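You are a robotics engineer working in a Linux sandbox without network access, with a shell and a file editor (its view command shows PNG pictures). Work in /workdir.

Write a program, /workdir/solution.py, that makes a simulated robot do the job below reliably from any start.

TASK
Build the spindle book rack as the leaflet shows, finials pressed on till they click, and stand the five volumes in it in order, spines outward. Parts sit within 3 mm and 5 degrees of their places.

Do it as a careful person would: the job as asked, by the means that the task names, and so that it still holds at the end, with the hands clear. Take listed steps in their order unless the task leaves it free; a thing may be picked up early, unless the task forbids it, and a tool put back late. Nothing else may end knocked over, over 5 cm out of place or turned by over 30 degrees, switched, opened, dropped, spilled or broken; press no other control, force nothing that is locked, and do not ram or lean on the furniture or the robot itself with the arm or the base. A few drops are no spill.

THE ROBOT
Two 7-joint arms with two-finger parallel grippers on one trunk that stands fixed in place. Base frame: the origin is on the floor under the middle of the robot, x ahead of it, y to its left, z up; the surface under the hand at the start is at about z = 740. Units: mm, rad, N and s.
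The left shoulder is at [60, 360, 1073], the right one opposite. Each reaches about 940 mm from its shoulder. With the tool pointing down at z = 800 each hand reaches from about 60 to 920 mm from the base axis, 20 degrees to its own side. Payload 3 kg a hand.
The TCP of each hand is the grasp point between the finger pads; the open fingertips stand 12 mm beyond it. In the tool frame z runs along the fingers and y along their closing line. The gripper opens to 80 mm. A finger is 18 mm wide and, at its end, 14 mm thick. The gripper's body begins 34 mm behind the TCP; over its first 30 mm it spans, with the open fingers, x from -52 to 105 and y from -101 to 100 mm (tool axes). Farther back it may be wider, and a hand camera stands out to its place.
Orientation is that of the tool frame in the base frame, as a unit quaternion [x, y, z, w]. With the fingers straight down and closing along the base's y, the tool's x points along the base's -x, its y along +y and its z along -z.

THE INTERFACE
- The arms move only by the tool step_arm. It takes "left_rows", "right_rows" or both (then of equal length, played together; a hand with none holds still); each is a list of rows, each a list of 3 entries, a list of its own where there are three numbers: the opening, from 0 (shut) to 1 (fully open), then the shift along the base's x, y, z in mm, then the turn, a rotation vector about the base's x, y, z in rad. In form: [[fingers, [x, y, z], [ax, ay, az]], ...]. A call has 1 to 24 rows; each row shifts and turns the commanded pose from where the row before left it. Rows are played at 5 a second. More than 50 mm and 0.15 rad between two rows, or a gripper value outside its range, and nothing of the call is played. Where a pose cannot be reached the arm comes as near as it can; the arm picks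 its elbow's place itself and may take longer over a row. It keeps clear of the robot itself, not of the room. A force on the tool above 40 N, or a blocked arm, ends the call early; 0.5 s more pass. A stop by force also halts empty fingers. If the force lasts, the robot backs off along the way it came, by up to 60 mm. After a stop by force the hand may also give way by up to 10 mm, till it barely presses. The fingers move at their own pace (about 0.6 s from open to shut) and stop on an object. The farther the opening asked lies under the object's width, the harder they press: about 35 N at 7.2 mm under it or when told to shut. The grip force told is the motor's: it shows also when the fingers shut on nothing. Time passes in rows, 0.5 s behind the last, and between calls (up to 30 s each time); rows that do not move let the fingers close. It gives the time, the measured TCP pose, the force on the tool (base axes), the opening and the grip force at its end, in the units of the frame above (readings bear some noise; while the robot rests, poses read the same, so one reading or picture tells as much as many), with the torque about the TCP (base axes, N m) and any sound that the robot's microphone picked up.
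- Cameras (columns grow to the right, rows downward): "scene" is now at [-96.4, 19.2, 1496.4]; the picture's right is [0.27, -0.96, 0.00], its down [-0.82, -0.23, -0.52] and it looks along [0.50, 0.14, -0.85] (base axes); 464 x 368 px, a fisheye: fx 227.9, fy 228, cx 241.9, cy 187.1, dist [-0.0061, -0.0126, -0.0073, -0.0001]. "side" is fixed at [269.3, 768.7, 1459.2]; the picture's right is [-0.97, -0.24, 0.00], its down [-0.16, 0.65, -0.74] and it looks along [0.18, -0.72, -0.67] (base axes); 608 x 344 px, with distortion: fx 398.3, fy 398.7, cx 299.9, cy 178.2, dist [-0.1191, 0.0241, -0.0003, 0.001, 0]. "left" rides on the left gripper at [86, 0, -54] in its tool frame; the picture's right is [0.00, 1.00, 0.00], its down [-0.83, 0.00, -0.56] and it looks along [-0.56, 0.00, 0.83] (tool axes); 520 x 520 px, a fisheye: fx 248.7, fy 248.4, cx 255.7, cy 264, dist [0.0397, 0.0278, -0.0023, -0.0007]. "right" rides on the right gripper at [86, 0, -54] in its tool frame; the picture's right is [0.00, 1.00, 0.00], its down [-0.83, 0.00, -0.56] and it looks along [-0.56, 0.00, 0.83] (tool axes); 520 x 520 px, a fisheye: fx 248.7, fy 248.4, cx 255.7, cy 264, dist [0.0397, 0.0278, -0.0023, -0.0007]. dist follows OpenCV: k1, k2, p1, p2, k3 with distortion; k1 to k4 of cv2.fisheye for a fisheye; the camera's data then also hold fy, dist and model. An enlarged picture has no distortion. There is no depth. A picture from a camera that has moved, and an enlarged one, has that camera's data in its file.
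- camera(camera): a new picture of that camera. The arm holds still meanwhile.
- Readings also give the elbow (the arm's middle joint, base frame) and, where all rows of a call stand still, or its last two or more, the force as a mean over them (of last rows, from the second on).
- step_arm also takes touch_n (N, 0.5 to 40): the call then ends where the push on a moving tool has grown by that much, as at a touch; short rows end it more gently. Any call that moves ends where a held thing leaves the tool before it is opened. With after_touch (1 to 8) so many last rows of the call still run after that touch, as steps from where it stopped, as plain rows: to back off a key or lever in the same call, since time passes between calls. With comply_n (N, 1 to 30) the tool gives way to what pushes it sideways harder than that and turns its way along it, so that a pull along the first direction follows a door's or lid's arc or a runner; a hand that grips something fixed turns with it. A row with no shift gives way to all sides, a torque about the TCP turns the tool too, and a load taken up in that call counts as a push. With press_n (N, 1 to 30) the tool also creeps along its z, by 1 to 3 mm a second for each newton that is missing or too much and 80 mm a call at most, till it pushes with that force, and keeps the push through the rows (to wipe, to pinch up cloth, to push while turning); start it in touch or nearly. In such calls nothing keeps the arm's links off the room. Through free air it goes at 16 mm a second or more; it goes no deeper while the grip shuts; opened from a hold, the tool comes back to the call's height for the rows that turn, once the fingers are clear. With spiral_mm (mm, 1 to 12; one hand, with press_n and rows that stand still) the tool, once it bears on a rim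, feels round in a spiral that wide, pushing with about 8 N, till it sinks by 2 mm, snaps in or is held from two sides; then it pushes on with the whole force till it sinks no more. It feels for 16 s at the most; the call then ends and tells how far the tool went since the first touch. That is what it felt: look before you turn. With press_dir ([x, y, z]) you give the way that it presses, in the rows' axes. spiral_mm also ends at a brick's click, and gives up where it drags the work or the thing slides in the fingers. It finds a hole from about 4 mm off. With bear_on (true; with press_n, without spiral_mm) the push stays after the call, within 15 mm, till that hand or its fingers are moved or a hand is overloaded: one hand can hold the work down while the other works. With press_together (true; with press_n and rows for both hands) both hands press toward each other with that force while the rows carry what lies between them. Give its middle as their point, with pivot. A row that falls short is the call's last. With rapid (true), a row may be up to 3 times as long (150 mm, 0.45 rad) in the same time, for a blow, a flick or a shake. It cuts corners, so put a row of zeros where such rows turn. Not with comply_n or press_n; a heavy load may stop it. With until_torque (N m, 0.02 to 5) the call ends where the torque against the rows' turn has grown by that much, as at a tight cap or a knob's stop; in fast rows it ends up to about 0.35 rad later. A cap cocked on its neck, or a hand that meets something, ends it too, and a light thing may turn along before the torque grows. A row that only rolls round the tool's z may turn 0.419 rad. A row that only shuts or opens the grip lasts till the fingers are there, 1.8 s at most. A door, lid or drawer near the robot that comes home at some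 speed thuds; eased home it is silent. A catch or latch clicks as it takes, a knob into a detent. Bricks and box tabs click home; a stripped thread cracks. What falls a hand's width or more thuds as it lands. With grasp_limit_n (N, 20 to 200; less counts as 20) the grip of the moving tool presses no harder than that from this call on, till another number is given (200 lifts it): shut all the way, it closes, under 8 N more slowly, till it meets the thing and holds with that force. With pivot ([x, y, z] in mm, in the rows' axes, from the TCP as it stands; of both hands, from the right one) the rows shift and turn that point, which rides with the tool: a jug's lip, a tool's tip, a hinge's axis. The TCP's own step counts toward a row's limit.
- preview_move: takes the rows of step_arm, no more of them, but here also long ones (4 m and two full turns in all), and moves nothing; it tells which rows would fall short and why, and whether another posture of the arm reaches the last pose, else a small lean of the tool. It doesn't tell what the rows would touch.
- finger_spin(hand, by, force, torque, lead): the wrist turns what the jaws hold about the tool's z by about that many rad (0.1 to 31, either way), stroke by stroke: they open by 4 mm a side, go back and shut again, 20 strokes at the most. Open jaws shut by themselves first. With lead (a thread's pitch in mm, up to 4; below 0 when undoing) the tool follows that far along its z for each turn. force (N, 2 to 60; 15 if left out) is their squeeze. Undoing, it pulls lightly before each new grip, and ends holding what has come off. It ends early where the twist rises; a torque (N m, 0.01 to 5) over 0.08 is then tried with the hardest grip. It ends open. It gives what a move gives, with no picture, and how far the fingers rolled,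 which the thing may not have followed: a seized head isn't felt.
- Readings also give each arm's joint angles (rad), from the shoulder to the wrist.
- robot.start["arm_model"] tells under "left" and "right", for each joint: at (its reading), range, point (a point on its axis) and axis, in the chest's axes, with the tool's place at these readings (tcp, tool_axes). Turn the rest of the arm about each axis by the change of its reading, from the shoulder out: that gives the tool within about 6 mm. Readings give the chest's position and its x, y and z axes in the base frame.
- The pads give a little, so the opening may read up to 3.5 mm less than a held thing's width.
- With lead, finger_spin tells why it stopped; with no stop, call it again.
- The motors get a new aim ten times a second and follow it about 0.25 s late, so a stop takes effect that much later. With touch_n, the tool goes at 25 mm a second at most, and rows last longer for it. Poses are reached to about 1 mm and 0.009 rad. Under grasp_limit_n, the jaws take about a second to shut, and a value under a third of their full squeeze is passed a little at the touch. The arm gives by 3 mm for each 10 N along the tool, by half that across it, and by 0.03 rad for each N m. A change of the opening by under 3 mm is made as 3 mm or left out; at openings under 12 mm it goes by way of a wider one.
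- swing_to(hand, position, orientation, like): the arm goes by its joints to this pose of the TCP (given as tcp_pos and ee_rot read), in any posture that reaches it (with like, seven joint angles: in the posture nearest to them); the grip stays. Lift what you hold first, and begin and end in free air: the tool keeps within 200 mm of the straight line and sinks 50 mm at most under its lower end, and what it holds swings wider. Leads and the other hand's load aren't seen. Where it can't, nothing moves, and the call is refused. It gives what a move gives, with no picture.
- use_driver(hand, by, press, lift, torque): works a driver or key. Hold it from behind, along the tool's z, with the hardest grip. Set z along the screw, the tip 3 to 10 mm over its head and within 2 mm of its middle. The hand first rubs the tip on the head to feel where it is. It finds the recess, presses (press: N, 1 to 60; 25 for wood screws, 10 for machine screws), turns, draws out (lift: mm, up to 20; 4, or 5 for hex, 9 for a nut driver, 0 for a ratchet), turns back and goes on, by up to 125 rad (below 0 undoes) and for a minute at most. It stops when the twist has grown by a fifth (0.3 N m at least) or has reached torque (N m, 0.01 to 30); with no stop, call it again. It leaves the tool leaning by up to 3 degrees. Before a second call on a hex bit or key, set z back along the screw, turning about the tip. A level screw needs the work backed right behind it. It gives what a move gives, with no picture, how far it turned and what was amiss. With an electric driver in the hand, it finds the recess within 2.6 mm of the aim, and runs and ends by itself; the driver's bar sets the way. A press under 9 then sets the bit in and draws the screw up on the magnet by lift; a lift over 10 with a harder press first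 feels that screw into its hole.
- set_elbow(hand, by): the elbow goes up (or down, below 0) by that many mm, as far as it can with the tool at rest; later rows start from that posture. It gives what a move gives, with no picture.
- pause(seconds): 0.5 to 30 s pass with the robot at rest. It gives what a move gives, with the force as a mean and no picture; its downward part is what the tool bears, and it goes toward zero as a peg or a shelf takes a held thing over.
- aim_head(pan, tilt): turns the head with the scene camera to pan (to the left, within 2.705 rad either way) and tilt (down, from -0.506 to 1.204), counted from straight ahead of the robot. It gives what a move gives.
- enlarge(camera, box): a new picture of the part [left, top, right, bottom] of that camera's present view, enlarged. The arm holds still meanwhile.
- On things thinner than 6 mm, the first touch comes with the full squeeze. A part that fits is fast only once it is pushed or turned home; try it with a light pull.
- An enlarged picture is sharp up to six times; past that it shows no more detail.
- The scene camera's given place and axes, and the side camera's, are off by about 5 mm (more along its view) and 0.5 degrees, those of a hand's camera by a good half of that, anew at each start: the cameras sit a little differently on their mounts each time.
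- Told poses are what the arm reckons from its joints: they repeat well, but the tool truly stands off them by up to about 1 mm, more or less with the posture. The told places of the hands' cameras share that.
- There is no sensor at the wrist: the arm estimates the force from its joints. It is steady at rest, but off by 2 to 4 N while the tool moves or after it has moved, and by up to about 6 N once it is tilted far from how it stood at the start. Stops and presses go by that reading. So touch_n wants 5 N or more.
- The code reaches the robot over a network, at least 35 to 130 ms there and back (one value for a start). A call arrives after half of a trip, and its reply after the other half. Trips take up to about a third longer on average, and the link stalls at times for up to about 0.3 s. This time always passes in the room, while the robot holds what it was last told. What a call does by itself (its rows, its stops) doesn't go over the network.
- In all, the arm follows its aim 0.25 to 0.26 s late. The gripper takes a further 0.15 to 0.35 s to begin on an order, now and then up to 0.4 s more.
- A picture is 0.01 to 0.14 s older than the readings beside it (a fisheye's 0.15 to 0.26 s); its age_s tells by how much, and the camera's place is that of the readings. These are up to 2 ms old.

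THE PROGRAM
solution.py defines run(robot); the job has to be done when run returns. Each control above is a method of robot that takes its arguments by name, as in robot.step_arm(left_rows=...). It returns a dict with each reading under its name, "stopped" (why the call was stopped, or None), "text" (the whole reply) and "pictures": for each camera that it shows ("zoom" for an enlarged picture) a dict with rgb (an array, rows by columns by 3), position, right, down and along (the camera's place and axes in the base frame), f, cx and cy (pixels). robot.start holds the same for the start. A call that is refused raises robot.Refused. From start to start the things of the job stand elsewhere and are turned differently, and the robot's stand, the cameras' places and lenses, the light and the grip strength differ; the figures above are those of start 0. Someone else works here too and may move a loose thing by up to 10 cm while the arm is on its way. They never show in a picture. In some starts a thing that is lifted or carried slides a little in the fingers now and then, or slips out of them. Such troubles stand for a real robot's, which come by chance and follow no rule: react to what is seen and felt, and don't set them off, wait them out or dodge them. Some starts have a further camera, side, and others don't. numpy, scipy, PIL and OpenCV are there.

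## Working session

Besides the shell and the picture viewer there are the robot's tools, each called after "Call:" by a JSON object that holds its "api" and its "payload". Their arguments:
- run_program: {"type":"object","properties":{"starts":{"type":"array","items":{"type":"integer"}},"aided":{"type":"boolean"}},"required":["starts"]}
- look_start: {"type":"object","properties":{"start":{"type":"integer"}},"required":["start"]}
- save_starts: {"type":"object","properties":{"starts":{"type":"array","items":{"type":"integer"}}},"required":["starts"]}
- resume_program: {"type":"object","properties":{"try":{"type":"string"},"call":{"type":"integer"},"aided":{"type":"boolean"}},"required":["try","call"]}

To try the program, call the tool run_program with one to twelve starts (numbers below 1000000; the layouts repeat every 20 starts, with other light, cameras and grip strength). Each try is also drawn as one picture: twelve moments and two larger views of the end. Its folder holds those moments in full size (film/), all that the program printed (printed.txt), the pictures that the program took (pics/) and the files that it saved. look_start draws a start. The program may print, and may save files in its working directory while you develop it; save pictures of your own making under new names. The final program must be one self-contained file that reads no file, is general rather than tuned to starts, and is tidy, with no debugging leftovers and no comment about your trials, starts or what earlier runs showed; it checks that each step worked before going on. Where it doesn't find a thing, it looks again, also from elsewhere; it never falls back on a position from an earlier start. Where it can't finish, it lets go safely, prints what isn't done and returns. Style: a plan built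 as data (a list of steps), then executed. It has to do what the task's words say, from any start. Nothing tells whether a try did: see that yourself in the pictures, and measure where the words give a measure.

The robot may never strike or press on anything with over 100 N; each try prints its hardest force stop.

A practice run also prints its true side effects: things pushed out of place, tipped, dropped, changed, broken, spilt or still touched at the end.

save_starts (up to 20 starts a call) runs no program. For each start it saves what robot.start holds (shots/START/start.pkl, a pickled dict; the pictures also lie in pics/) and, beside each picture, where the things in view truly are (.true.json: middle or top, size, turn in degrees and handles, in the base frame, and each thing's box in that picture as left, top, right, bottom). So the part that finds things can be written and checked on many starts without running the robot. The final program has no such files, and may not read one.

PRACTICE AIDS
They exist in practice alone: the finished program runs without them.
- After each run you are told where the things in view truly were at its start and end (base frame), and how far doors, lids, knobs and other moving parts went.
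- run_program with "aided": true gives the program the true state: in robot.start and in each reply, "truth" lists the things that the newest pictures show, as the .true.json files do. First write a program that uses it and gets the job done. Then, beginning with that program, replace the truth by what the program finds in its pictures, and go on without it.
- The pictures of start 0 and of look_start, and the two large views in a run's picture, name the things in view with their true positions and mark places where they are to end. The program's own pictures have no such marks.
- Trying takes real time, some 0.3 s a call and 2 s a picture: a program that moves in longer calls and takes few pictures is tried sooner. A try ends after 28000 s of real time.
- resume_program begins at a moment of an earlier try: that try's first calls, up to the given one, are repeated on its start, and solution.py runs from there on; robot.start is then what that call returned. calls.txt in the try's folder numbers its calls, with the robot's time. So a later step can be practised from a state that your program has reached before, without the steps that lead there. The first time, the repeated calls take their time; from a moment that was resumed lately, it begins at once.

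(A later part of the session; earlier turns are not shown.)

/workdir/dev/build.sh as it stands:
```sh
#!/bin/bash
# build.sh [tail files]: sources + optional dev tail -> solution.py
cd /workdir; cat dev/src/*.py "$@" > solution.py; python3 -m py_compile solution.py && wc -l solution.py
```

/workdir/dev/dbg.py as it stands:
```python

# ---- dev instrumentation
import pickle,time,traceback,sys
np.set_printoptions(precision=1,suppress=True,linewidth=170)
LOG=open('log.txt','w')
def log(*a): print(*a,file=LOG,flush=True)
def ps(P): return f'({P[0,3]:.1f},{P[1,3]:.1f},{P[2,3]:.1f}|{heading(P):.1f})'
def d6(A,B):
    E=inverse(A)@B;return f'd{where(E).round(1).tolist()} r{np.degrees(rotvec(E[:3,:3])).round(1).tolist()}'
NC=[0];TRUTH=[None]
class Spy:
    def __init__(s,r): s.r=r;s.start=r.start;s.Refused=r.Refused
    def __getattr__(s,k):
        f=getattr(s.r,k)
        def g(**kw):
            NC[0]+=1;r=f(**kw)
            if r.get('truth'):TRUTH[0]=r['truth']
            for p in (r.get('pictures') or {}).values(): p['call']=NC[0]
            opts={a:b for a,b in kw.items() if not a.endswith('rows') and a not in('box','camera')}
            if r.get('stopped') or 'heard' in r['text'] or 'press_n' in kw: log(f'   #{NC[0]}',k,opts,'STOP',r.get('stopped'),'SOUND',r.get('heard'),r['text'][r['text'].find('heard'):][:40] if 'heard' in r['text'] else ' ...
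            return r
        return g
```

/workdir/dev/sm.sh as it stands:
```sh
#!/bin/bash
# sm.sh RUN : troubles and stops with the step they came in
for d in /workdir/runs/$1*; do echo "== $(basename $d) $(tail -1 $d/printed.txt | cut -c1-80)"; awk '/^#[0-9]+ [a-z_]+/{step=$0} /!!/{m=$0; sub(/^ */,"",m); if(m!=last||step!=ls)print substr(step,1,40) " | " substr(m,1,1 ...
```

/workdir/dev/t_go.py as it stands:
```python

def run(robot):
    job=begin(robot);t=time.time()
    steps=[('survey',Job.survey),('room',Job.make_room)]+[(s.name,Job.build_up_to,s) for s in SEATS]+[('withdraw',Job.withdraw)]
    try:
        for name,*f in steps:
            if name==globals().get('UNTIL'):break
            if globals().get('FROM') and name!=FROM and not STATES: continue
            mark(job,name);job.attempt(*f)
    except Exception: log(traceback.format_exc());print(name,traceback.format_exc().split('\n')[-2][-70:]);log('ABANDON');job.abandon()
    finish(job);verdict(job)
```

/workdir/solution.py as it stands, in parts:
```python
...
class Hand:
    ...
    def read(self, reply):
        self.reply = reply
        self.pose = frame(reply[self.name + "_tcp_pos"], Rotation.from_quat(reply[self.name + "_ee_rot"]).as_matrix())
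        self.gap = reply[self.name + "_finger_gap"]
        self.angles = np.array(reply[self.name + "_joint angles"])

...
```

Call:
{"api": "run_program", "payload": {"starts": [422,423,424,425,426,427,428,429,430,431,432,433], "aided": true}}

```text
start 422: the program ran to its end; ended at 1882 s after 1210 calls; force stops 0; side effects: none; picture: runs/084_start422/film.png
truly, at the start (base frame, mm): rack base middle [727.0, 135.0, 757.0], turned -90.0 degrees; spindle middle [795.0, -60.0, 796.0], turned 0.0 degrees; spindle middle [795.0, -110.0, 796.0], turned 0.0 degrees; spindle middle [795.0, -160.0, 796.0], turned 0.0 degrees; spindle middle [795.0, -210.0, 796.0], turned 0.0 degrees; long rail middle [506.0, -25.0, 747.0], turned 89.0 degrees; short rail middle [494.0, 235.0, 747.0], turned 8.0 degrees; short rail middle [457.0, -10.0, 747.0], turned -179.0 degrees; divider middle [675.0, -48.0, 784.0], turned -87.0 degrees; divider middle [678.0, -96.0, 784.0], turned -87.0 degrees; divider middle [680.0, -144.0, 784.0], turned -87.0 degrees; divider middle [682.0, -192.0, 784.0], turned -87.0 degrees; red volume middle [746.0, 451.0, 817.0], turned -86.0 degrees; blue volume middle [617.0, 344.0, 817.0], turned -86.0 degrees; yellow volume middle [750.0, 385.0, 817.0], turned -86.0 degrees; green volume middle [754.0, 319.0, 817.0], turned -86.0 degrees
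truly, at the end (base frame, mm): rack base middle [699.0, 135.0, 757.0], turned -90.0 degrees; spindle middle [754.0, 237.0, 808.0], turned 76.0 degrees; spindle middle [756.0, 33.0, 808.0], turned 15.0 degrees; spindle middle [642.0, 237.0, 808.0], turned 45.0 degrees; spindle middle [644.0, 33.0, 808.0], turned 16.0 degrees; long rail middle [755.0, 136.0, 839.0], turned 90.0 degrees; short rail middle [701.0, 33.0, 839.0], turned -90.0 degrees; short rail middle [699.0, 237.0, 839.0], turned -90.0 degrees; divider middle [691.0, 193.0, 796.0], turned -90.0 degrees; divider middle [691.0, 154.0, 796.0], turned -90.0 degrees; divider middle [691.0, 115.0, 796.0], turned -90.0 degrees; divider middle [691.0, 75.0, 796.0], turned -89.0 degrees; red volume middle [690.0, 215.0, 845.0], turned -90.0 degrees; blue volume middle [691.0, 174.0, 845.0], turned -90.0 degrees; yellow volume middle [692.0, 136.0, 845.0], turned -90.0 degrees; green volume middle [692.0, 97.0, 845.0], turned -90.0 degrees
off: 0 clicks 4 320 MB

start 423: the program ran to its end; ended at 1694 s after 1126 calls; force stops 0; side effects: none; picture: runs/084_start423/film.png
truly, at the start (base frame, mm): rack base middle [562.0, 72.0, 757.0], turned -93.0 degrees; spindle middle [635.0, -91.0, 796.0], turned 0.0 degrees; spindle middle [635.0, -141.0, 796.0], turned 0.0 degrees; spindle middle [636.0, -191.0, 796.0], turned 0.0 degrees; spindle middle [636.0, -241.0, 796.0], turned 0.0 degrees; long rail middle [385.0, 73.0, 747.0], turned 89.0 degrees; short rail middle [357.0, -124.0, 747.0], turned 149.0 degrees; short rail middle [391.0, -313.0, 747.0], turned -140.0 degrees; divider middle [522.0, -107.0, 784.0], turned -89.0 degrees; divider middle [522.0, -155.0, 784.0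], turned -89.0 degrees; divider middle [523.0, -203.0, 784.0], turned -89.0 degrees; divider middle [523.0, -251.0, 784.0], turned -89.0 degrees; red volume middle [606.0, 397.0, 817.0], turned -95.0 degrees; blue volume middle [461.0, 312.0, 817.0], turned -95.0 degrees; yellow volume middle [600.0, 332.0, 817.0], turned -95.0 degrees; green volume middle [594.0, 266.0, 817.0], turned -95.0 degrees
truly, at the end (base frame, mm): rack base middle [551.0, 74.0, 757.0], turned -92.0 degrees; spindle middle [611.0, 173.0, 808.0], turned -32.0 degrees; spindle middle [603.0, -30.0, 808.0], turned 13.0 degrees; spindle middle [499.0, 178.0, 808.0], turned 43.0 degrees; spindle middle [491.0, -26.0, 808.0], turned 29.0 degrees; long rail middle [607.0, 72.0, 839.0], turned 88.0 degrees; short rail middle [547.0, -29.0, 839.0], turned -92.0 degrees; short rail middle [555.0, 176.0, 839.0], turned -92.0 degrees; divider middle [546.0, 133.0, 796.0], turned -92.0 degrees; divider middle [544.0, 93.0, 796.0], turned -92.0 degrees; divider middle [542.0, 54.0, 796.0], turned -92.0 degrees; divider middle [541.0, 15.0, 796.0], turned -92.0 degrees; red volume middle [546.0, 154.0, 845.0], turned -92.0 degrees; blue volume middle [545.0, 113.0, 845.0], turned -92.0 degrees; yellow volume middle [543.0, 73.0, 845.0], turned -92.0 degrees; green volume middle [542.0, 34.0, 845.0], turned -92.0 degrees
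off: 0 clicks 4 314 MB

start 424: the program ran to its end; ended at 1679 s after 1029 calls; force stops 0; side effects: none; picture: runs/084_start424/film.png
truly, at the start (base frame, mm): rack base middle [531.0, 10.0, 757.0], turned -86.0 degrees; spindle middle [597.0, -169.0, 796.0], turned -6.0 degrees; spindle middle [592.0, -219.0, 796.0], turned -6.0 degrees; spindle middle [587.0, -268.0, 796.0], turned -6.0 degrees; spindle middle [582.0, -318.0, 796.0], turned -6.0 degrees; long rail middle [408.0, 46.0, 747.0], turned -85.0 degrees; short rail middle [321.0, 140.0, 747.0], turned 169.0 degrees; short rail middle [302.0, -346.0, 747.0], turned -7.0 degrees; divider middle [459.0, -204.0, 784.0], turned -90.0 degrees; divider middle [459.0, -252.0, 784.0], turned -90.0 degrees; divider middle [459.0, -300.0, 784.0], turned -90.0 degrees; divider middle [459.0, -348.0, 784.0], turned -90.0 degrees; red volume middle [557.0, 336.0, 817.0], turned -89.0 degrees; blue volume middle [424.0, 234.0, 817.0], turned -89.0 degrees; yellow volume middle [559.0, 270.0, 817.0], turned -89.0 degrees; green volume middle [561.0, 204.0, 817.0], turned -89.0 degrees
truly, at the end (base frame, mm): rack base middle [503.0, -17.0, 757.0], turned -87.0 degrees; spindle middle [554.0, 88.0, 808.0], turned 35.0 degrees; spindle middle [563.0, -116.0, 808.0], turned 18.0 degrees; spindle middle [442.0, 82.0, 808.0], turned 33.0 degrees; spindle middle [452.0, -121.0, 808.0], turned 18.0 degrees; long rail middle [559.0, -14.0, 839.0], turned -87.0 degrees; short rail middle [498.0, 86.0, 839.0], turned -87.0 degrees; short rail middle [508.0, -119.0, 839.0], turned -87.0 degrees; divider middle [492.0, 42.0, 796.0], turned -87.0 degrees; divider middle [494.0, 3.0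, 796.0], turned -87.0 degrees; divider middle [496.0, -36.0, 796.0], turned -87.0 degrees; divider middle [498.0, -76.0, 796.0], turned -87.0 degrees; red volume middle [491.0, 62.0, 845.0], turned -88.0 degrees; blue volume middle [493.0, 23.0, 845.0], turned -87.0 degrees; yellow volume middle [495.0, -17.0, 845.0], turned -87.0 degrees; green volume middle [497.0, -55.0, 845.0], turned -87.0 degrees
off: 0 clicks 4 325 MB

start 425: the program ran to its end; ended at 1368 s after 903 calls; force stops 0; side effects: none; picture: runs/084_start425/film.png
truly, at the start (base frame, mm): rack base middle [717.0, 52.0, 757.0], turned -90.0 degrees; spindle middle [795.0, -110.0, 796.0], turned 0.0 degrees; spindle middle [795.0, -160.0, 796.0], turned 0.0 degrees; spindle middle [795.0, -210.0, 796.0], turned 0.0 degrees; spindle middle [795.0, -260.0, 796.0], turned 0.0 degrees; long rail middle [591.0, 9.0, 747.0], turned -91.0 degrees; short rail middle [486.0, 97.0, 747.0], turned -4.0 degrees; short rail middle [526.0, -152.0, 747.0], turned 93.0 degrees; divider middle [684.0, -135.0, 784.0], turned -91.0 degrees; divider middle [684.0, -183.0, 784.0], turned -91.0 degrees; divider middle [683.0, -231.0, 784.0], turned -91.0 degrees; divider middle [682.0, -279.0, 784.0], turned -91.0 degrees; red volume middle [763.0, 381.0, 817.0], turned -90.0 degrees; blue volume middle [627.0, 282.0, 817.0], turned -90.0 degrees; yellow volume middle [763.0, 315.0, 817.0], turned -90.0 degrees; green volume middle [763.0, 249.0, 817.0], turned -90.0 degrees
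truly, at the end (base frame, mm): rack base middle [697.0, 52.0, 757.0], turned -90.0 degrees; spindle middle [753.0, 154.0, 808.0], turned 45.0 degrees; spindle middle [753.0, -49.0, 808.0], turned 15.0 degrees; spindle middle [641.0, 154.0, 808.0], turned 30.0 degrees; spindle middle [641.0, -50.0, 808.0], turned 15.0 degrees; long rail middle [753.0, 52.0, 839.0], turned -90.0 degrees; short rail middle [698.0, -50.0, 839.0], turned -90.0 degrees; short rail middle [697.0, 154.0, 839.0], turned -90.0 degrees; divider middle [689.0, 112.0, 796.0], turned -90.0 degrees; divider middle [688.0, 72.0, 796.0], turned -90.0 degrees; divider middle [688.0, 33.0, 796.0], turned -90.0 degrees; divider middle [689.0, -7.0, 796.0], turned -90.0 degrees; red volume middle [690.0, 132.0, 845.0], turned -90.0 degrees; blue volume middle [689.0, 92.0, 845.0], turned -89.0 degrees; yellow volume middle [689.0, 52.0, 845.0], turned -89.0 degrees; green volume middle [689.0, 15.0, 845.0], turned -90.0 degrees
off: 0 clicks 4 312 MB

start 426: the program ran to its end; ended at 1539 s after 1017 calls; force stops 0; side effects: none; picture: runs/084_start426/film.png
truly, at the start (base frame, mm): rack base middle [582.0, 58.0, 757.0], turned -92.0 degrees; spindle middle [645.0, -110.0, 796.0], turned 0.0 degrees; spindle middle [645.0, -160.0, 796.0], turned 0.0 degrees; spindle middle [645.0, -210.0, 796.0], turned 0.0 degrees; spindle middle [645.0, -260.0, 796.0], turned 0.0 degrees; long rail middle [454.0, 96.0, 747.0], turned -101.0 degrees; short rail middle [383.0, 153.0, 747.0], turned -175.0 degrees; short rail middle [374.0, -89.0, 747.0], turned 49.0 degrees; divider middle [549.0, -152.0, 784.0], turned -94.0 degrees; divider middle [545.0, -200.0, 784.0],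 turned -94.0 degrees; divider middle [542.0, -248.0, 784.0], turned -94.0 degrees; divider middle [539.0, -296.0, 784.0], turned -94.0 degrees; red volume middle [605.0, 395.0, 817.0], turned -90.0 degrees; blue volume middle [469.0, 296.0, 817.0], turned -90.0 degrees; yellow volume middle [605.0, 329.0, 817.0], turned -90.0 degrees; green volume middle [605.0, 263.0, 817.0], turned -90.0 degrees
truly, at the end (base frame, mm): rack base middle [541.0, 61.0, 757.0], turned -91.0 degrees; spindle middle [599.0, 162.0, 808.0], turned 45.0 degrees; spindle middle [595.0, -42.0, 808.0], turned 15.0 degrees; spindle middle [487.0, 163.0, 808.0], turned 31.0 degrees; spindle middle [484.0, -40.0, 808.0], turned 30.0 degrees; long rail middle [597.0, 60.0, 839.0], turned -91.0 degrees; short rail middle [540.0, -42.0, 839.0], turned -91.0 degrees; short rail middle [543.0, 163.0, 839.0], turned -91.0 degrees; divider middle [534.0, 120.0, 796.0], turned -91.0 degrees; divider middle [534.0, 81.0, 796.0], turned -91.0 degrees; divider middle [532.0, 41.0, 796.0], turned -91.0 degrees; divider middle [532.0, 2.0, 796.0], turned -91.0 degrees; red volume middle [535.0, 141.0, 845.0], turned -91.0 degrees; blue volume middle [533.0, 99.0, 845.0], turned -91.0 degrees; yellow volume middle [533.0, 61.0, 845.0], turned -91.0 degrees; green volume middle [533.0, 21.0, 845.0], turned -91.0 degrees
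off: 0 clicks 4 313 MB

start 427: the program ran to its end; ended at 1580 s after 1001 calls; force stops 0; side effects: none; picture: runs/084_start427/film.png
truly, at the start (base frame, mm): rack base middle [516.0, 64.0, 757.0], turned -91.0 degrees; spindle middle [592.0, -97.0, 796.0], turned 0.0 degrees; spindle middle [593.0, -147.0, 796.0], turned 0.0 degrees; spindle middle [593.0, -197.0, 796.0], turned 0.0 degrees; spindle middle [593.0, -247.0, 796.0], turned 0.0 degrees; long rail middle [376.0, 34.0, 747.0], turned -89.0 degrees; short rail middle [330.0, 152.0, 747.0], turned 0.0 degrees; short rail middle [551.0, -326.0, 747.0], turned -81.0 degrees; divider middle [480.0, -101.0, 784.0], turned -90.0 degrees; divider middle [480.0, -149.0, 784.0], turned -90.0 degrees; divider middle [480.0, -197.0, 784.0], turned -90.0 degrees; divider middle [480.0, -245.0, 784.0], turned -90.0 degrees; red volume middle [549.0, 393.0, 817.0], turned -92.0 degrees; blue volume middle [410.0, 298.0, 817.0], turned -92.0 degrees; yellow volume middle [547.0, 327.0, 817.0], turned -92.0 degrees; green volume middle [545.0, 261.0, 817.0], turned -92.0 degrees
truly, at the end (base frame, mm): rack base middle [495.0, 65.0, 757.0], turned -91.0 degrees; spindle middle [554.0, 165.0, 808.0], turned 45.0 degrees; spindle middle [549.0, -39.0, 808.0], turned 13.0 degrees; spindle middle [442.0, 168.0, 808.0], turned 44.0 degrees; spindle middle [437.0, -36.0, 808.0], turned 29.0 degrees; long rail middle [551.0, 63.0, 839.0], turned -91.0 degrees; short rail middle [498.0, 166.0, 839.0], turned -91.0 degrees; short rail middle [493.0, -38.0, 839.0], turned -91.0 degrees; divider middle [489.0, 125.0, 796.0], turned -91.0 degrees; divider middle [487.0, 85.0, 796.0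], turned -91.0 degrees; divider middle [487.0, 45.0, 796.0], turned -91.0 degrees; divider middle [486.0, 6.0, 796.0], turned -91.0 degrees; red volume middle [488.0, 143.0, 845.0], turned -91.0 degrees; blue volume middle [489.0, 107.0, 845.0], turned -91.0 degrees; yellow volume middle [486.0, 64.0, 845.0], turned -92.0 degrees; green volume middle [486.0, 25.0, 845.0], turned -91.0 degrees
off: volume 2:[-2.7, 1.3, 0.0]t0 1 clicks 4 329 MB

start 428: the program ran to its end; ended at 1747 s after 1138 calls; force stops 0; side effects: none; picture: runs/084_start428/film.png
truly, at the start (base frame, mm): rack base middle [720.0, 34.0, 757.0], turned -93.0 degrees; spindle middle [777.0, -172.0, 796.0], turned 0.0 degrees; spindle middle [777.0, -222.0, 796.0], turned 0.0 degrees; spindle middle [777.0, -272.0, 796.0], turned 0.0 degrees; spindle middle [777.0, -322.0, 796.0], turned 0.0 degrees; long rail middle [590.0, 50.0, 747.0], turned -84.0 degrees; short rail middle [522.0, 94.0, 747.0], turned 12.0 degrees; short rail middle [510.0, -310.0, 747.0], turned -8.0 degrees; divider middle [654.0, -151.0, 784.0], turned -87.0 degrees; divider middle [656.0, -199.0, 784.0], turned -87.0 degrees; divider middle [658.0, -247.0, 784.0], turned -87.0 degrees; divider middle [661.0, -295.0, 784.0], turned -87.0 degrees; red volume middle [750.0, 340.0, 817.0], turned -92.0 degrees; blue volume middle [611.0, 244.0, 817.0], turned -92.0 degrees; yellow volume middle [748.0, 274.0, 817.0], turned -92.0 degrees; green volume middle [747.0, 208.0, 817.0], turned -92.0 degrees
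truly, at the end (base frame, mm): rack base middle [689.0, 37.0, 757.0], turned -91.0 degrees; spindle middle [747.0, 138.0, 808.0], turned 59.0 degrees; spindle middle [744.0, -66.0, 808.0], turned 14.0 degrees; spindle middle [635.0, 140.0, 808.0], turned 59.0 degrees; spindle middle [632.0, -64.0, 808.0], turned 30.0 degrees; long rail middle [746.0, 36.0, 839.0], turned -91.0 degrees; short rail middle [691.0, 139.0, 839.0], turned -91.0 degrees; short rail middle [689.0, -65.0, 839.0], turned -91.0 degrees; divider middle [683.0, 96.0, 796.0], turned -91.0 degrees; divider middle [681.0, 57.0, 796.0], turned -91.0 degrees; divider middle [680.0, -22.0, 796.0], turned 89.0 degrees; divider middle [681.0, 17.0, 796.0], turned -91.0 degrees; red volume middle [682.0, 116.0, 845.0], turned -91.0 degrees; blue volume middle [683.0, 78.0, 845.0], turned -91.0 degrees; yellow volume middle [682.0, 38.0, 845.0], turned -91.0 degrees; green volume middle [682.0, -2.0, 845.0], turned -91.0 degrees
off: 0 clicks 4 325 MB

start 429: the program ran to its end; ended at 1496 s after 933 calls; force stops 0; side effects: none; picture: runs/084_start429/film.png
truly, at the start (base frame, mm): rack base middle [543.0, 124.0, 757.0], turned 91.0 degrees; spindle middle [640.0, -100.0, 796.0], turned 1.0 degrees; spindle middle [641.0, -150.0, 796.0], turned 1.0 degrees; spindle middle [642.0, -200.0, 796.0], turned 1.0 degrees; spindle middle [643.0, -250.0, 796.0], turned 1.0 degrees; long rail middle [315.0, 135.0, 747.0], turned -87.0 degrees; short rail middle [409.0, 182.0, 747.0], turned 21.0 degrees; short rail middle [355.0, -95.0, 747.0], turned 94.0 degrees; divider middle [519.0, -58.0, 784.0], turned -88.0 degrees; divider middle [521.0, -106.0, 784.0], turned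 -88.0 degrees; divider middle [523.0, -154.0, 784.0], turned -88.0 degrees; divider middle [524.0, -202.0, 784.0], turned -88.0 degrees; red volume middle [613.0, 431.0, 817.0], turned -90.0 degrees; blue volume middle [477.0, 332.0, 817.0], turned -90.0 degrees; yellow volume middle [613.0, 365.0, 817.0], turned -90.0 degrees; green volume middle [613.0, 299.0, 817.0], turned -90.0 degrees
truly, at the end (base frame, mm): rack base middle [543.0, 124.0, 757.0], turned 91.0 degrees; spindle middle [490.0, 21.0, 808.0], turned 16.0 degrees; spindle middle [485.0, 224.0, 808.0], turned 47.0 degrees; spindle middle [602.0, 23.0, 808.0], turned 16.0 degrees; spindle middle [598.0, 226.0, 808.0], turned 47.0 degrees; long rail middle [487.0, 123.0, 839.0], turned -89.0 degrees; short rail middle [541.0, 226.0, 839.0], turned 91.0 degrees; short rail middle [545.0, 22.0, 839.0], turned 91.0 degrees; divider middle [552.0, 65.0, 796.0], turned -89.0 degrees; divider middle [552.0, 104.0, 796.0], turned -89.0 degrees; divider middle [551.0, 143.0, 796.0], turned -89.0 degrees; divider middle [550.0, 183.0, 796.0], turned -89.0 degrees; red volume middle [553.0, 44.0, 845.0], turned 91.0 degrees; blue volume middle [553.0, 84.0, 845.0], turned 92.0 degrees; yellow volume middle [552.0, 125.0, 845.0], turned 91.0 degrees; green volume middle [552.0, 163.0, 845.0], turned 91.0 degrees
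off: 0 clicks 4 317 MB

start 430: the program ran to its end; ended at 1672 s after 1120 calls; force stops 0; side effects: none; picture: runs/084_start430/film.png
truly, at the start (base frame, mm): rack base middle [675.0, 58.0, 757.0], turned -94.0 degrees; spindle middle [795.0, -110.0, 796.0], turned 0.0 degrees; spindle middle [795.0, -160.0, 796.0], turned 0.0 degrees; spindle middle [795.0, -210.0, 796.0], turned 0.0 degrees; spindle middle [795.0, -260.0, 796.0], turned 0.0 degrees; long rail middle [477.0, 43.0, 747.0], turned -99.0 degrees; short rail middle [546.0, 137.0, 747.0], turned 12.0 degrees; short rail middle [554.0, -26.0, 747.0], turned 5.0 degrees; divider middle [685.0, -113.0, 784.0], turned -90.0 degrees; divider middle [685.0, -161.0, 784.0], turned -90.0 degrees; divider middle [685.0, -209.0, 784.0], turned -90.0 degrees; divider middle [685.0, -257.0, 784.0], turned -90.0 degrees; red volume middle [763.0, 381.0, 817.0], turned -90.0 degrees; blue volume middle [627.0, 282.0, 817.0], turned -90.0 degrees; yellow volume middle [763.0, 315.0, 817.0], turned -90.0 degrees; green volume middle [763.0, 249.0, 817.0], turned -90.0 degrees
truly, at the end (base frame, mm): rack base middle [675.0, 58.0, 757.0], turned -94.0 degrees; spindle middle [739.0, 155.0, 808.0], turned 42.0 degrees; spindle middle [724.0, -48.0, 808.0], turned 10.0 degrees; spindle middle [627.0, 163.0, 808.0], turned 26.0 degrees; spindle middle [612.0, -40.0, 808.0], turned 11.0 degrees; long rail middle [732.0, 53.0, 839.0], turned -94.0 degrees; short rail middle [668.0, -44.0, 839.0], turned -94.0 degrees; short rail middle [683.0, 160.0, 839.0], turned -94.0 degrees; divider middle [672.0, 117.0, 796.0], turned -95.0 degrees; divider middle [669.0, 78.0, 796.0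], turned -95.0 degrees; divider middle [666.0, 39.0, 796.0], turned -94.0 degrees; divider middle [663.0, -1.0, 796.0], turned -94.0 degrees; red volume middle [673.0, 137.0, 845.0], turned -94.0 degrees; blue volume middle [670.0, 98.0, 845.0], turned -94.0 degrees; yellow volume middle [668.0, 58.0, 845.0], turned -94.0 degrees; green volume middle [666.0, 21.0, 845.0], turned -94.0 degrees
off: 0 clicks 4 316 MB

start 431: the program ran to its end; ended at 1695 s after 1118 calls; force stops 0; side effects: none; picture: runs/084_start431/film.png
truly, at the start (base frame, mm): rack base middle [766.0, 12.0, 757.0], turned -95.0 degrees; spindle middle [845.0, -160.0, 796.0], turned 0.0 degrees; spindle middle [845.0, -210.0, 796.0], turned 0.0 degrees; spindle middle [845.0, -260.0, 796.0], turned 0.0 degrees; spindle middle [845.0, -310.0, 796.0], turned 0.0 degrees; long rail middle [634.0, -32.0, 747.0], turned -98.0 degrees; short rail middle [569.0, -101.0, 747.0], turned 179.0 degrees; short rail middle [506.0, 39.0, 747.0], turned -175.0 degrees; divider middle [740.0, -169.0, 784.0], turned -86.0 degrees; divider middle [744.0, -216.0, 784.0], turned -86.0 degrees; divider middle [747.0, -264.0, 784.0], turned -86.0 degrees; divider middle [750.0, -312.0, 784.0], turned -86.0 degrees; red volume middle [813.0, 331.0, 817.0], turned -90.0 degrees; blue volume middle [677.0, 232.0, 817.0], turned -90.0 degrees; yellow volume middle [813.0, 265.0, 817.0], turned -90.0 degrees; green volume middle [813.0, 199.0, 817.0], turned -90.0 degrees
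truly, at the end (base frame, mm): rack base middle [699.0, 9.0, 757.0], turned -78.0 degrees; spindle middle [731.0, 121.0, 808.0], turned 28.0 degrees; spindle middle [775.0, -78.0, 808.0], turned 13.0 degrees; spindle middle [623.0, 97.0, 808.0], turned 45.0 degrees; spindle middle [666.0, -103.0, 808.0], turned 29.0 degrees; long rail middle [754.0, 21.0, 839.0], turned -78.0 degrees; short rail middle [721.0, -91.0, 839.0], turned -77.0 degrees; short rail middle [677.0, 109.0, 839.0], turned -77.0 degrees; divider middle [679.0, 65.0, 796.0], turned -77.0 degrees; divider middle [687.0, 27.0, 796.0], turned -77.0 degrees; divider middle [695.0, -12.0, 796.0], turned -78.0 degrees; divider middle [704.0, -50.0, 796.0], turned -77.0 degrees; red volume middle [674.0, 86.0, 845.0], turned -77.0 degrees; blue volume middle [683.0, 46.0, 845.0], turned -77.0 degrees; yellow volume middle [691.0, 7.0, 845.0], turned -77.0 degrees; green volume middle [699.0, -31.0, 845.0], turned -78.0 degrees
off: 0 clicks 4 311 MB

start 432: the program ran to its end; ended at 1415 s after 915 calls; force stops 0; side effects: none; picture: runs/084_start432/film.png
truly, at the start (base frame, mm): rack base middle [655.0, 65.0, 757.0], turned -81.0 degrees; spindle middle [745.0, -110.0, 796.0], turned 0.0 degrees; spindle middle [745.0, -160.0, 796.0], turned 0.0 degrees; spindle middle [745.0, -210.0, 796.0], turned 0.0 degrees; spindle middle [745.0, -260.0, 796.0], turned 0.0 degrees; long rail middle [535.0, 70.0, 747.0], turned -90.0 degrees; short rail middle [462.0, 146.0, 747.0], turned -12.0 degrees; short rail middle [457.0, -17.0, 747.0], turned 145.0 degrees; divider middle [601.0, -158.0, 784.0], turned -72.0 degrees; divider middle [616.0, -204.0, 784.0], turned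 -72.0 degrees; divider middle [631.0, -250.0, 784.0], turned -72.0 degrees; divider middle [646.0, -295.0, 784.0], turned -72.0 degrees; red volume middle [696.0, 397.0, 817.0], turned -88.0 degrees; blue volume middle [564.0, 293.0, 817.0], turned -88.0 degrees; yellow volume middle [698.0, 331.0, 817.0], turned -88.0 degrees; green volume middle [701.0, 265.0, 817.0], turned -88.0 degrees
truly, at the end (base frame, mm): rack base middle [655.0, 65.0, 757.0], turned -81.0 degrees; spindle middle [695.0, 174.0, 808.0], turned 39.0 degrees; spindle middle [726.0, -27.0, 808.0], turned 7.0 degrees; spindle middle [584.0, 157.0, 808.0], turned 24.0 degrees; spindle middle [615.0, -44.0, 808.0], turned 9.0 degrees; long rail middle [711.0, 73.0, 839.0], turned -81.0 degrees; short rail middle [671.0, -36.0, 839.0], turned -81.0 degrees; short rail middle [640.0, 166.0, 839.0], turned -81.0 degrees; divider middle [638.0, 123.0, 796.0], turned -81.0 degrees; divider middle [644.0, 84.0, 796.0], turned -81.0 degrees; divider middle [650.0, 45.0, 796.0], turned -81.0 degrees; divider middle [656.0, 6.0, 796.0], turned -81.0 degrees; red volume middle [636.0, 142.0, 845.0], turned -81.0 degrees; blue volume middle [641.0, 103.0, 845.0], turned -81.0 degrees; yellow volume middle [646.0, 64.0, 845.0], turned -81.0 degrees; green volume middle [655.0, 26.0, 845.0], turned -82.0 degrees
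off: 0 clicks 4 316 MB

start 433: the program ran to its end; ended at 1523 s after 1000 calls; force stops 0; side effects: none; picture: runs/084_start433/film.png
truly, at the start (base frame, mm): rack base middle [577.0, 110.0, 757.0], turned -90.0 degrees; spindle middle [637.0, -81.0, 796.0], turned -4.0 degrees; spindle middle [634.0, -131.0, 796.0], turned -4.0 degrees; spindle middle [630.0, -181.0, 796.0], turned -4.0 degrees; spindle middle [627.0, -231.0, 796.0], turned -4.0 degrees; long rail middle [308.0, 47.0, 747.0], turned -90.0 degrees; short rail middle [435.0, 163.0, 747.0], turned -7.0 degrees; short rail middle [414.0, 28.0, 747.0], turned -116.0 degrees; divider middle [524.0, -73.0, 784.0], turned -90.0 degrees; divider middle [524.0, -121.0, 784.0], turned -90.0 degrees; divider middle [524.0, -169.0, 784.0], turned -90.0 degrees; divider middle [524.0, -217.0, 784.0], turned -90.0 degrees; red volume middle [613.0, 431.0, 817.0], turned -90.0 degrees; blue volume middle [477.0, 332.0, 817.0], turned -90.0 degrees; yellow volume middle [613.0, 365.0, 817.0], turned -90.0 degrees; green volume middle [613.0, 299.0, 817.0], turned -90.0 degrees
truly, at the end (base frame, mm): rack base middle [549.0, 111.0, 757.0], turned -90.0 degrees; spindle middle [605.0, 213.0, 808.0], turned -46.0 degrees; spindle middle [606.0, 9.0, 808.0], turned 0.0 degrees; spindle middle [493.0, 212.0, 808.0], turned 46.0 degrees; spindle middle [494.0, 9.0, 808.0], turned 32.0 degrees; long rail middle [606.0, 111.0, 839.0], turned -89.0 degrees; short rail middle [551.0, 9.0, 839.0], turned -90.0 degrees; short rail middle [549.0, 213.0, 839.0], turned -90.0 degrees; divider middle [541.0, 170.0, 796.0], turned -89.0 degrees; divider middle [542.0, 131.0, 796.0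], turned -90.0 degrees; divider middle [541.0, 91.0, 796.0], turned -90.0 degrees; divider middle [541.0, 52.0, 796.0], turned -90.0 degrees; red volume middle [541.0, 189.0, 845.0], turned -90.0 degrees; blue volume middle [540.0, 151.0, 845.0], turned -89.0 degrees; yellow volume middle [542.0, 111.0, 845.0], turned -90.0 degrees; green volume middle [541.0, 72.0, 845.0], turned -90.0 degrees
off: 0 clicks 4 322 MB
```

```bash
cd /workdir; dev/build.sh; dev/sm.sh 084 10; dev/py dev/books.py 081 084 078 -v 2>/dev/null | tail -30
```

```text
2520 solution.py
== 084_start422 off: 0 clicks 4 320 MB
#636 install back right finial | !! the finial lies otherwise than it did
#811 install volume 1 | !! the red volume slipped out of the jaws
#871 install volume 1 | !! the volume 1 does not sit right
#1025 install volume 4 | !! the green volume slipped out of the jaws
#1119 install volume 5 | !! the purple volume slipped out of the jaws
== 084_start423 off: 0 clicks 4 314 MB
#607 install back right finial | !! the finial is not where it was
#654 install back right finial | !! the finial lies otherwise than it did
#701 install front left finial | !! the finial lies otherwise than it did
#715 install front left finial | !! the jaws missed the finial
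#796 install front left finial | !! the fingers met something on their way to the finial
== 084_start424 off: 0 clicks 4 325 MB
#110 make_room | !! the rack is not where it was
== 084_start425 off: 0 clicks 4 312 MB
== 084_start426 off: 0 clicks 4 313 MB
#784 install front right finial | !! the finial lies otherwise than it did
== 084_start427 off: volume 2:[-2.7, 1.3, 0.0]t0 1 clicks 4 329 MB
#608 install back right finial | !! the right hand finds no free way
#622 install back right finial | !! the right hand finds no free way
#624 install back right finial | !! the right hand finds no free way
#626 install back right finial | !! there is no room for the hand at the back right finial
#686 install front left finial | !! the right hand finds no free way
#775 install front right finial | !! the finial lies otherwise than it did
== 084_start428 off: 0 clicks 4 325 MB
#281 install divider 3 | !! the divider slipped out of the jaws
#384 install divider 4 | !! the divider cannot be got at
#801 install back right finial | !! the finial lies otherwise than it did
== 084_start429 off: 0 clicks 4 317 MB
#656 install front left finial | !! the finial lies otherwise than it did
#705 install front right finial | !! the finial lies otherwise than it did
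== 084_start430 off: 0 clicks 4 316 MB
#605 install back left finial | !! the finial lies otherwise than it did
#691 install front left finial | !! the finial lies otherwise than it did
#741 install front right finial | !! the finial slipped out of the jaws
#829 install front right finial | !! the finial slipped out of the jaws
== 084_start431 off: 0 clicks 4 311 MB
#430 install back rail | !! the long rail slipped out of the jaws
#997 install volume 5 | !! the volume 5 does not sit right
== 084_start432 off: 0 clicks 4 316 MB
#676 install front right finial | !! the finial lies otherwise than it did
== 084_start433 off: 0 clicks 4 322 MB
400 [ 4.   1.  -2.2  1.   0.  -0.   0.4  0.   0.1 -0.1 -2.   0.8] yaw0 lean[0.0, 0.0]
406 [ 4.   1.   1.9  0.7  0.  -0.   0.3  0.   0.1 -0.4  0.7  0.2] yaw-1 lean[0.0, -0.0]
410 [ 3.   1.   0.4  2.   0.   0.   0.   0.  -0.8 -0.8 -1.6  1.9] yaw-4 lean[-0.0, -0.0]
411 [ 3.   1.  -2.4 -1.2  0.   0.   0.   0.  -1.5  0.5  0.3  0.5] yaw-4 lean[-0.0, 0.0]
419 [ 1.   1.  -2.5 -0.4  0.   0.  -0.1  0.  -0.3 -0.4 -2.3  0. ] yaw-1 lean[-0.0, -0.0]
420 [ 2.   1.  -2.8  1.   0.   0.  -0.5  0.   0.8  0.1 -0.6  0.7] yaw0 lean[0.0, 15.0]
420 [ 4.   1.  -0.2  2.   0.   0.   0.3  0.   0.  -0.2 -0.2  1.1] yaw1 lean[-0.0, 0.0]
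421 [  3.    1.   -0.3  -2.    0.    0.  -13.2   0.    0.6  -0.8  -3.2  -2.5] yaw-183 lean[0.0, 0.0]
425 [ 4.   1.  -2.2  0.   0.   0.   0.5  0.  -1.1 -0.5 -2.3 -0. ] yaw0 lean[0.0, 0.0]
427 [ 2.   0.  -2.7  1.3  0.   0.   0.3  0.   0.1 -0.3 -2.6  0.2] yaw-1 lean[0.0, -0.0]
428 [ 2.   1.  -1.7  1.3  0.   0.   0.1  0.  -0.4 -0.8 -2.1  0.2] yaw-1 lean[-0.0, -0.0]
430 [ 4.   1.  -1.7  1.6  0.  -0.   0.4  0.   0.4 -0.9 -2.4 -0. ] yaw-4 lean[-0.0, 0.0]
431 [ 1.   1.  -2.1 -0.4  0.   0.   0.4  0.  -0.5  0.5 -2.3 -0.6] yaw13 lean[-0.0, -0.0]
432 [ 4.   1.  -0.7  1.9  0.  -0.   0.4  0.   0.1 -0.3 -0.3  1.5] yaw9 lean[0.0, 15.0]
k hand Fx Fy sumdy dy0 sumdz sumrx Tload Track ix iy 144
mean [ 2.5   0.94 -0.28  0.17  0.    0.    0.07  0.   -0.33 -0.22 -0.61  0.16]
sd   [1.12 0.24 0.97 0.78 0.   0.   1.68 0.   0.55 0.47 0.96 0.81]
corr Fy [ 0.1   0.01  0.03  1.     nan   nan  0.17   nan  0.01 -0.26  0.04  0.45]
corr Fx [ 0.19  0.16  1.    0.03   nan   nan  0.05   nan  0.02 -0.09  0.49  0.11]
1 [-0.51  0.09] [1.08 0.68]
2 [-0.52  0.23] [0.95 0.73]
3 [ 0.05 -0.05] [0.76 0.78]
4 [-0.15  0.41] [0.94 0.84]
sd Fy+sumdy 0.7794117261684539 0.17083333333333336 Fy-iy 0.8373963451609333 0.012500000000000004 Fx-ix 0.972488058893968 0.3305555555555555
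```

```bash
cd /workdir; awk '/^#608 install/,/^#7[0-9][0-9] install front right/' runs/084_start427/log.txt | grep -v "re_rack\|load @" | cut -c1-420 | head -70
```

```text
#608 install back right finial
 #608 grasp finial(317.2,-97.9,749.0|-154.6) Way[right c13.1 [299.0, -106.0, 756.0] yaw205 lean[-0.0, 42.0] rel0.0]
  resting @615 s0.76 d[0.0, -0.7, 0.2] r[-0.0, -0.0, 0.0]
  resting @615 s0.76 d[-0.0, -1.1, -0.9] r[-3.9, 0.0, 0.2]
  resting @615 s0.40 d[1.3, -2.9, 24.5] r[-147.1, 0.0, 7.7]
  _finial @615 s0.76 d[-0.0, -1.1, -0.9] r[-3.9, 0.0, 0.2]
  -> None gap18.2 
 #619 bring right back right finial
  !! the right hand finds no free way
 !! the right hand finds no free way
#619 recover 0
#622 install back right finial
 #622 bring right back right finial
  !! the right hand finds no free way
 !! the right hand finds no free way
#622 recover 1
#624 install back right finial
 #624 bring right back right finial
  !! the right hand finds no free way
 !! the right hand finds no free way
#624 recover 2
#626 install back right finial
 #626 bring right back right finial
  #626 set_down Way[right c0.0 [299.0, -106.0, 757.0] yaw205 lean[0.0, 42.0] rel0.0]
   #629 step_arm {'touch_n': 6} STOP stopped in row 8 (right hand): the force on the tool changed by as much as was asked; the commanded pose now lies on the row's line, as far along as the tool got SOUND None 
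   resting @633 s0.77 d[-0.0, -1.8, -0.5] r[0.3, -0.0, -0.0]
   resting @633 s0.78 d[-0.0, -0.9, -0.9] r[-3.6, 0.0, 0.2]
   resting @633 s0.44 d[1.3, -1.5, 25.2] r[-165.7, -0.0, 8.7]
   _finial @633 s0.78 d[-0.0, -0.9, -0.9] r[-3.6, 0.0, 0.2]
  !! there is no room for the hand at the back right finial
 !! there is no room for the hand at the back right finial
#633 recover 3
 #638 watch_rack right
  -> True  
#640 install back right finial
 #640 grasp finial(403.3,-132.1,749.0|-179.4) Way[left c12.6 [383.0, -132.0, 756.0] yaw-179 lean[0.0, 48.0] rel0.0]
   #645 lift_elbow right (159.6,-719.6,1019.8|104.9) q [-0.5, -0.7, -0.8] -> [-0.8, -0.5, -0.5] plan [-1.3, -0.5, -0.0] 0.7
  resting @651 s0.79 d[-0.0, -0.7, -0.4] r[1.5, 0.0, -0.1]
  resting @651 s0.79 d[0.0, -0.4, 0.0] r[-4.9, 0.0, 0.3]
  resting @651 s0.38 d[-0.1, 0.0, -1.9] r[16.1, 0.0, -0.8]
  _finial @651 s0.79 d[0.0, -0.4, 0.0] r[-4.9, 0.0, 0.3]
  -> None gap17.9 
 #655 bring left back right finial
   #656 lift_elbow left (384.0,-131.0,782.0|-1.2) q [0.5, 0.7, 0.6] -> [0.8, 0.6, 0.4] plan [1.1, 0.6, -0.0] 0.5
  #660 watch_rack left
   -> True  
  -> Way[left c5.1 [545.0, -34.0, 866.0] yaw-61 lean[-0.0, -39.0] rel0]  
 #662 aim left back right finial Way[left c5.1 [545.0, -34.0, 866.0] yaw-61 lean[-0.0, -39.0] rel0]
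  ure_pin @672 s0.81 d[0.8, 0.4, -0.5] r[0.0, 0.0, 0.0]
  ure_pin @675 s0.80 d[-0.1, 0.0, -0.0] r[0.0, 0.0, 0.0]
  ure_pin @678 s0.74 d[0.2, 0.1, 0.8] r[0.0, 0.0, 0.0]
 #679 push_on left Way[left c5.1 [545.0, -34.0, 866.0] yaw-61 lean[-0.0, -39.0] rel0]
   #682 step_arm {'touch_n': 28} STOP None SOUND snap heard: snap
  -> True F[-3.4, 2.5, 23.5] gap17.9 
   #684 OFF left d[6.8, -0.6, 7.5] r[0.1, 0.8, -0.2] q [-0.07, 0.59, 0.9, 2.16, 1.18, -0.16, -1.71] plan [0.73, 0.38, 0.02, 2.11, 1.67, 0.2, -1.93] time_s: 1068.4 left_tcp_pos: [545.2, -33.8, 892.5] left_ee_rot: [0.48, 0.81, -0.173, 0.289] left_contact_force: [-4.7, 2.9, -1.9] left_ft_torque: [-0.
 #684 inspect left back right finial
  inspect @686 s0.88 d[0.6, 0.3, 0.1] r[0.1, 0.0, 0.0]
  -> (0.6,0.3,0.1|0.0)  
#686 install front left finial
 #686 grasp finial(316.5,-95.5,749.0|-155.0) Way[right c15.6 [298.0, -104.0, 756.0] yaw205 lean[0.0, 42.0] rel0.0]
   #688 lift_elbow left (545.4,-33.8,892.5|118.8) q [-0.1, 0.6, 0.9] -> [0.2, 0.5, 0.6] plan [0.7, 0.4, 0.0] 0.2
   #691 swing_back left (545.0,-33.8,960.9|118.8) q [0.3, 0.3, 0.5] -> [0.7, 0.3, 0.1] plan [0.7, 0.3, 0.0] 0.5
  !! the right hand finds no free way
 !! the right hand finds no free way
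#694 recover 0
 #699 watch_rack right
  -> True  
#701 install front left finial
 #701 detour finial(316.5,-95.5,749.0|-155.0) front left finial
  -> (Way[left c1.8 [298.0, -104.0, 754.0] yaw25 lean[-0.0, 0.0] rel0.0],Way[left c1.4 [345.0, 23.0, 754.0] yaw-30 lean[0.0, -0.0] rel0.0])  
```

```bash
cd /workdir; dev/build.sh dev/dbg.py dev/t_main.py dev/t_go.py; python3 -c "import ast;ast.parse(open('solution.py').read())"
```

```text
2717 solution.py
```

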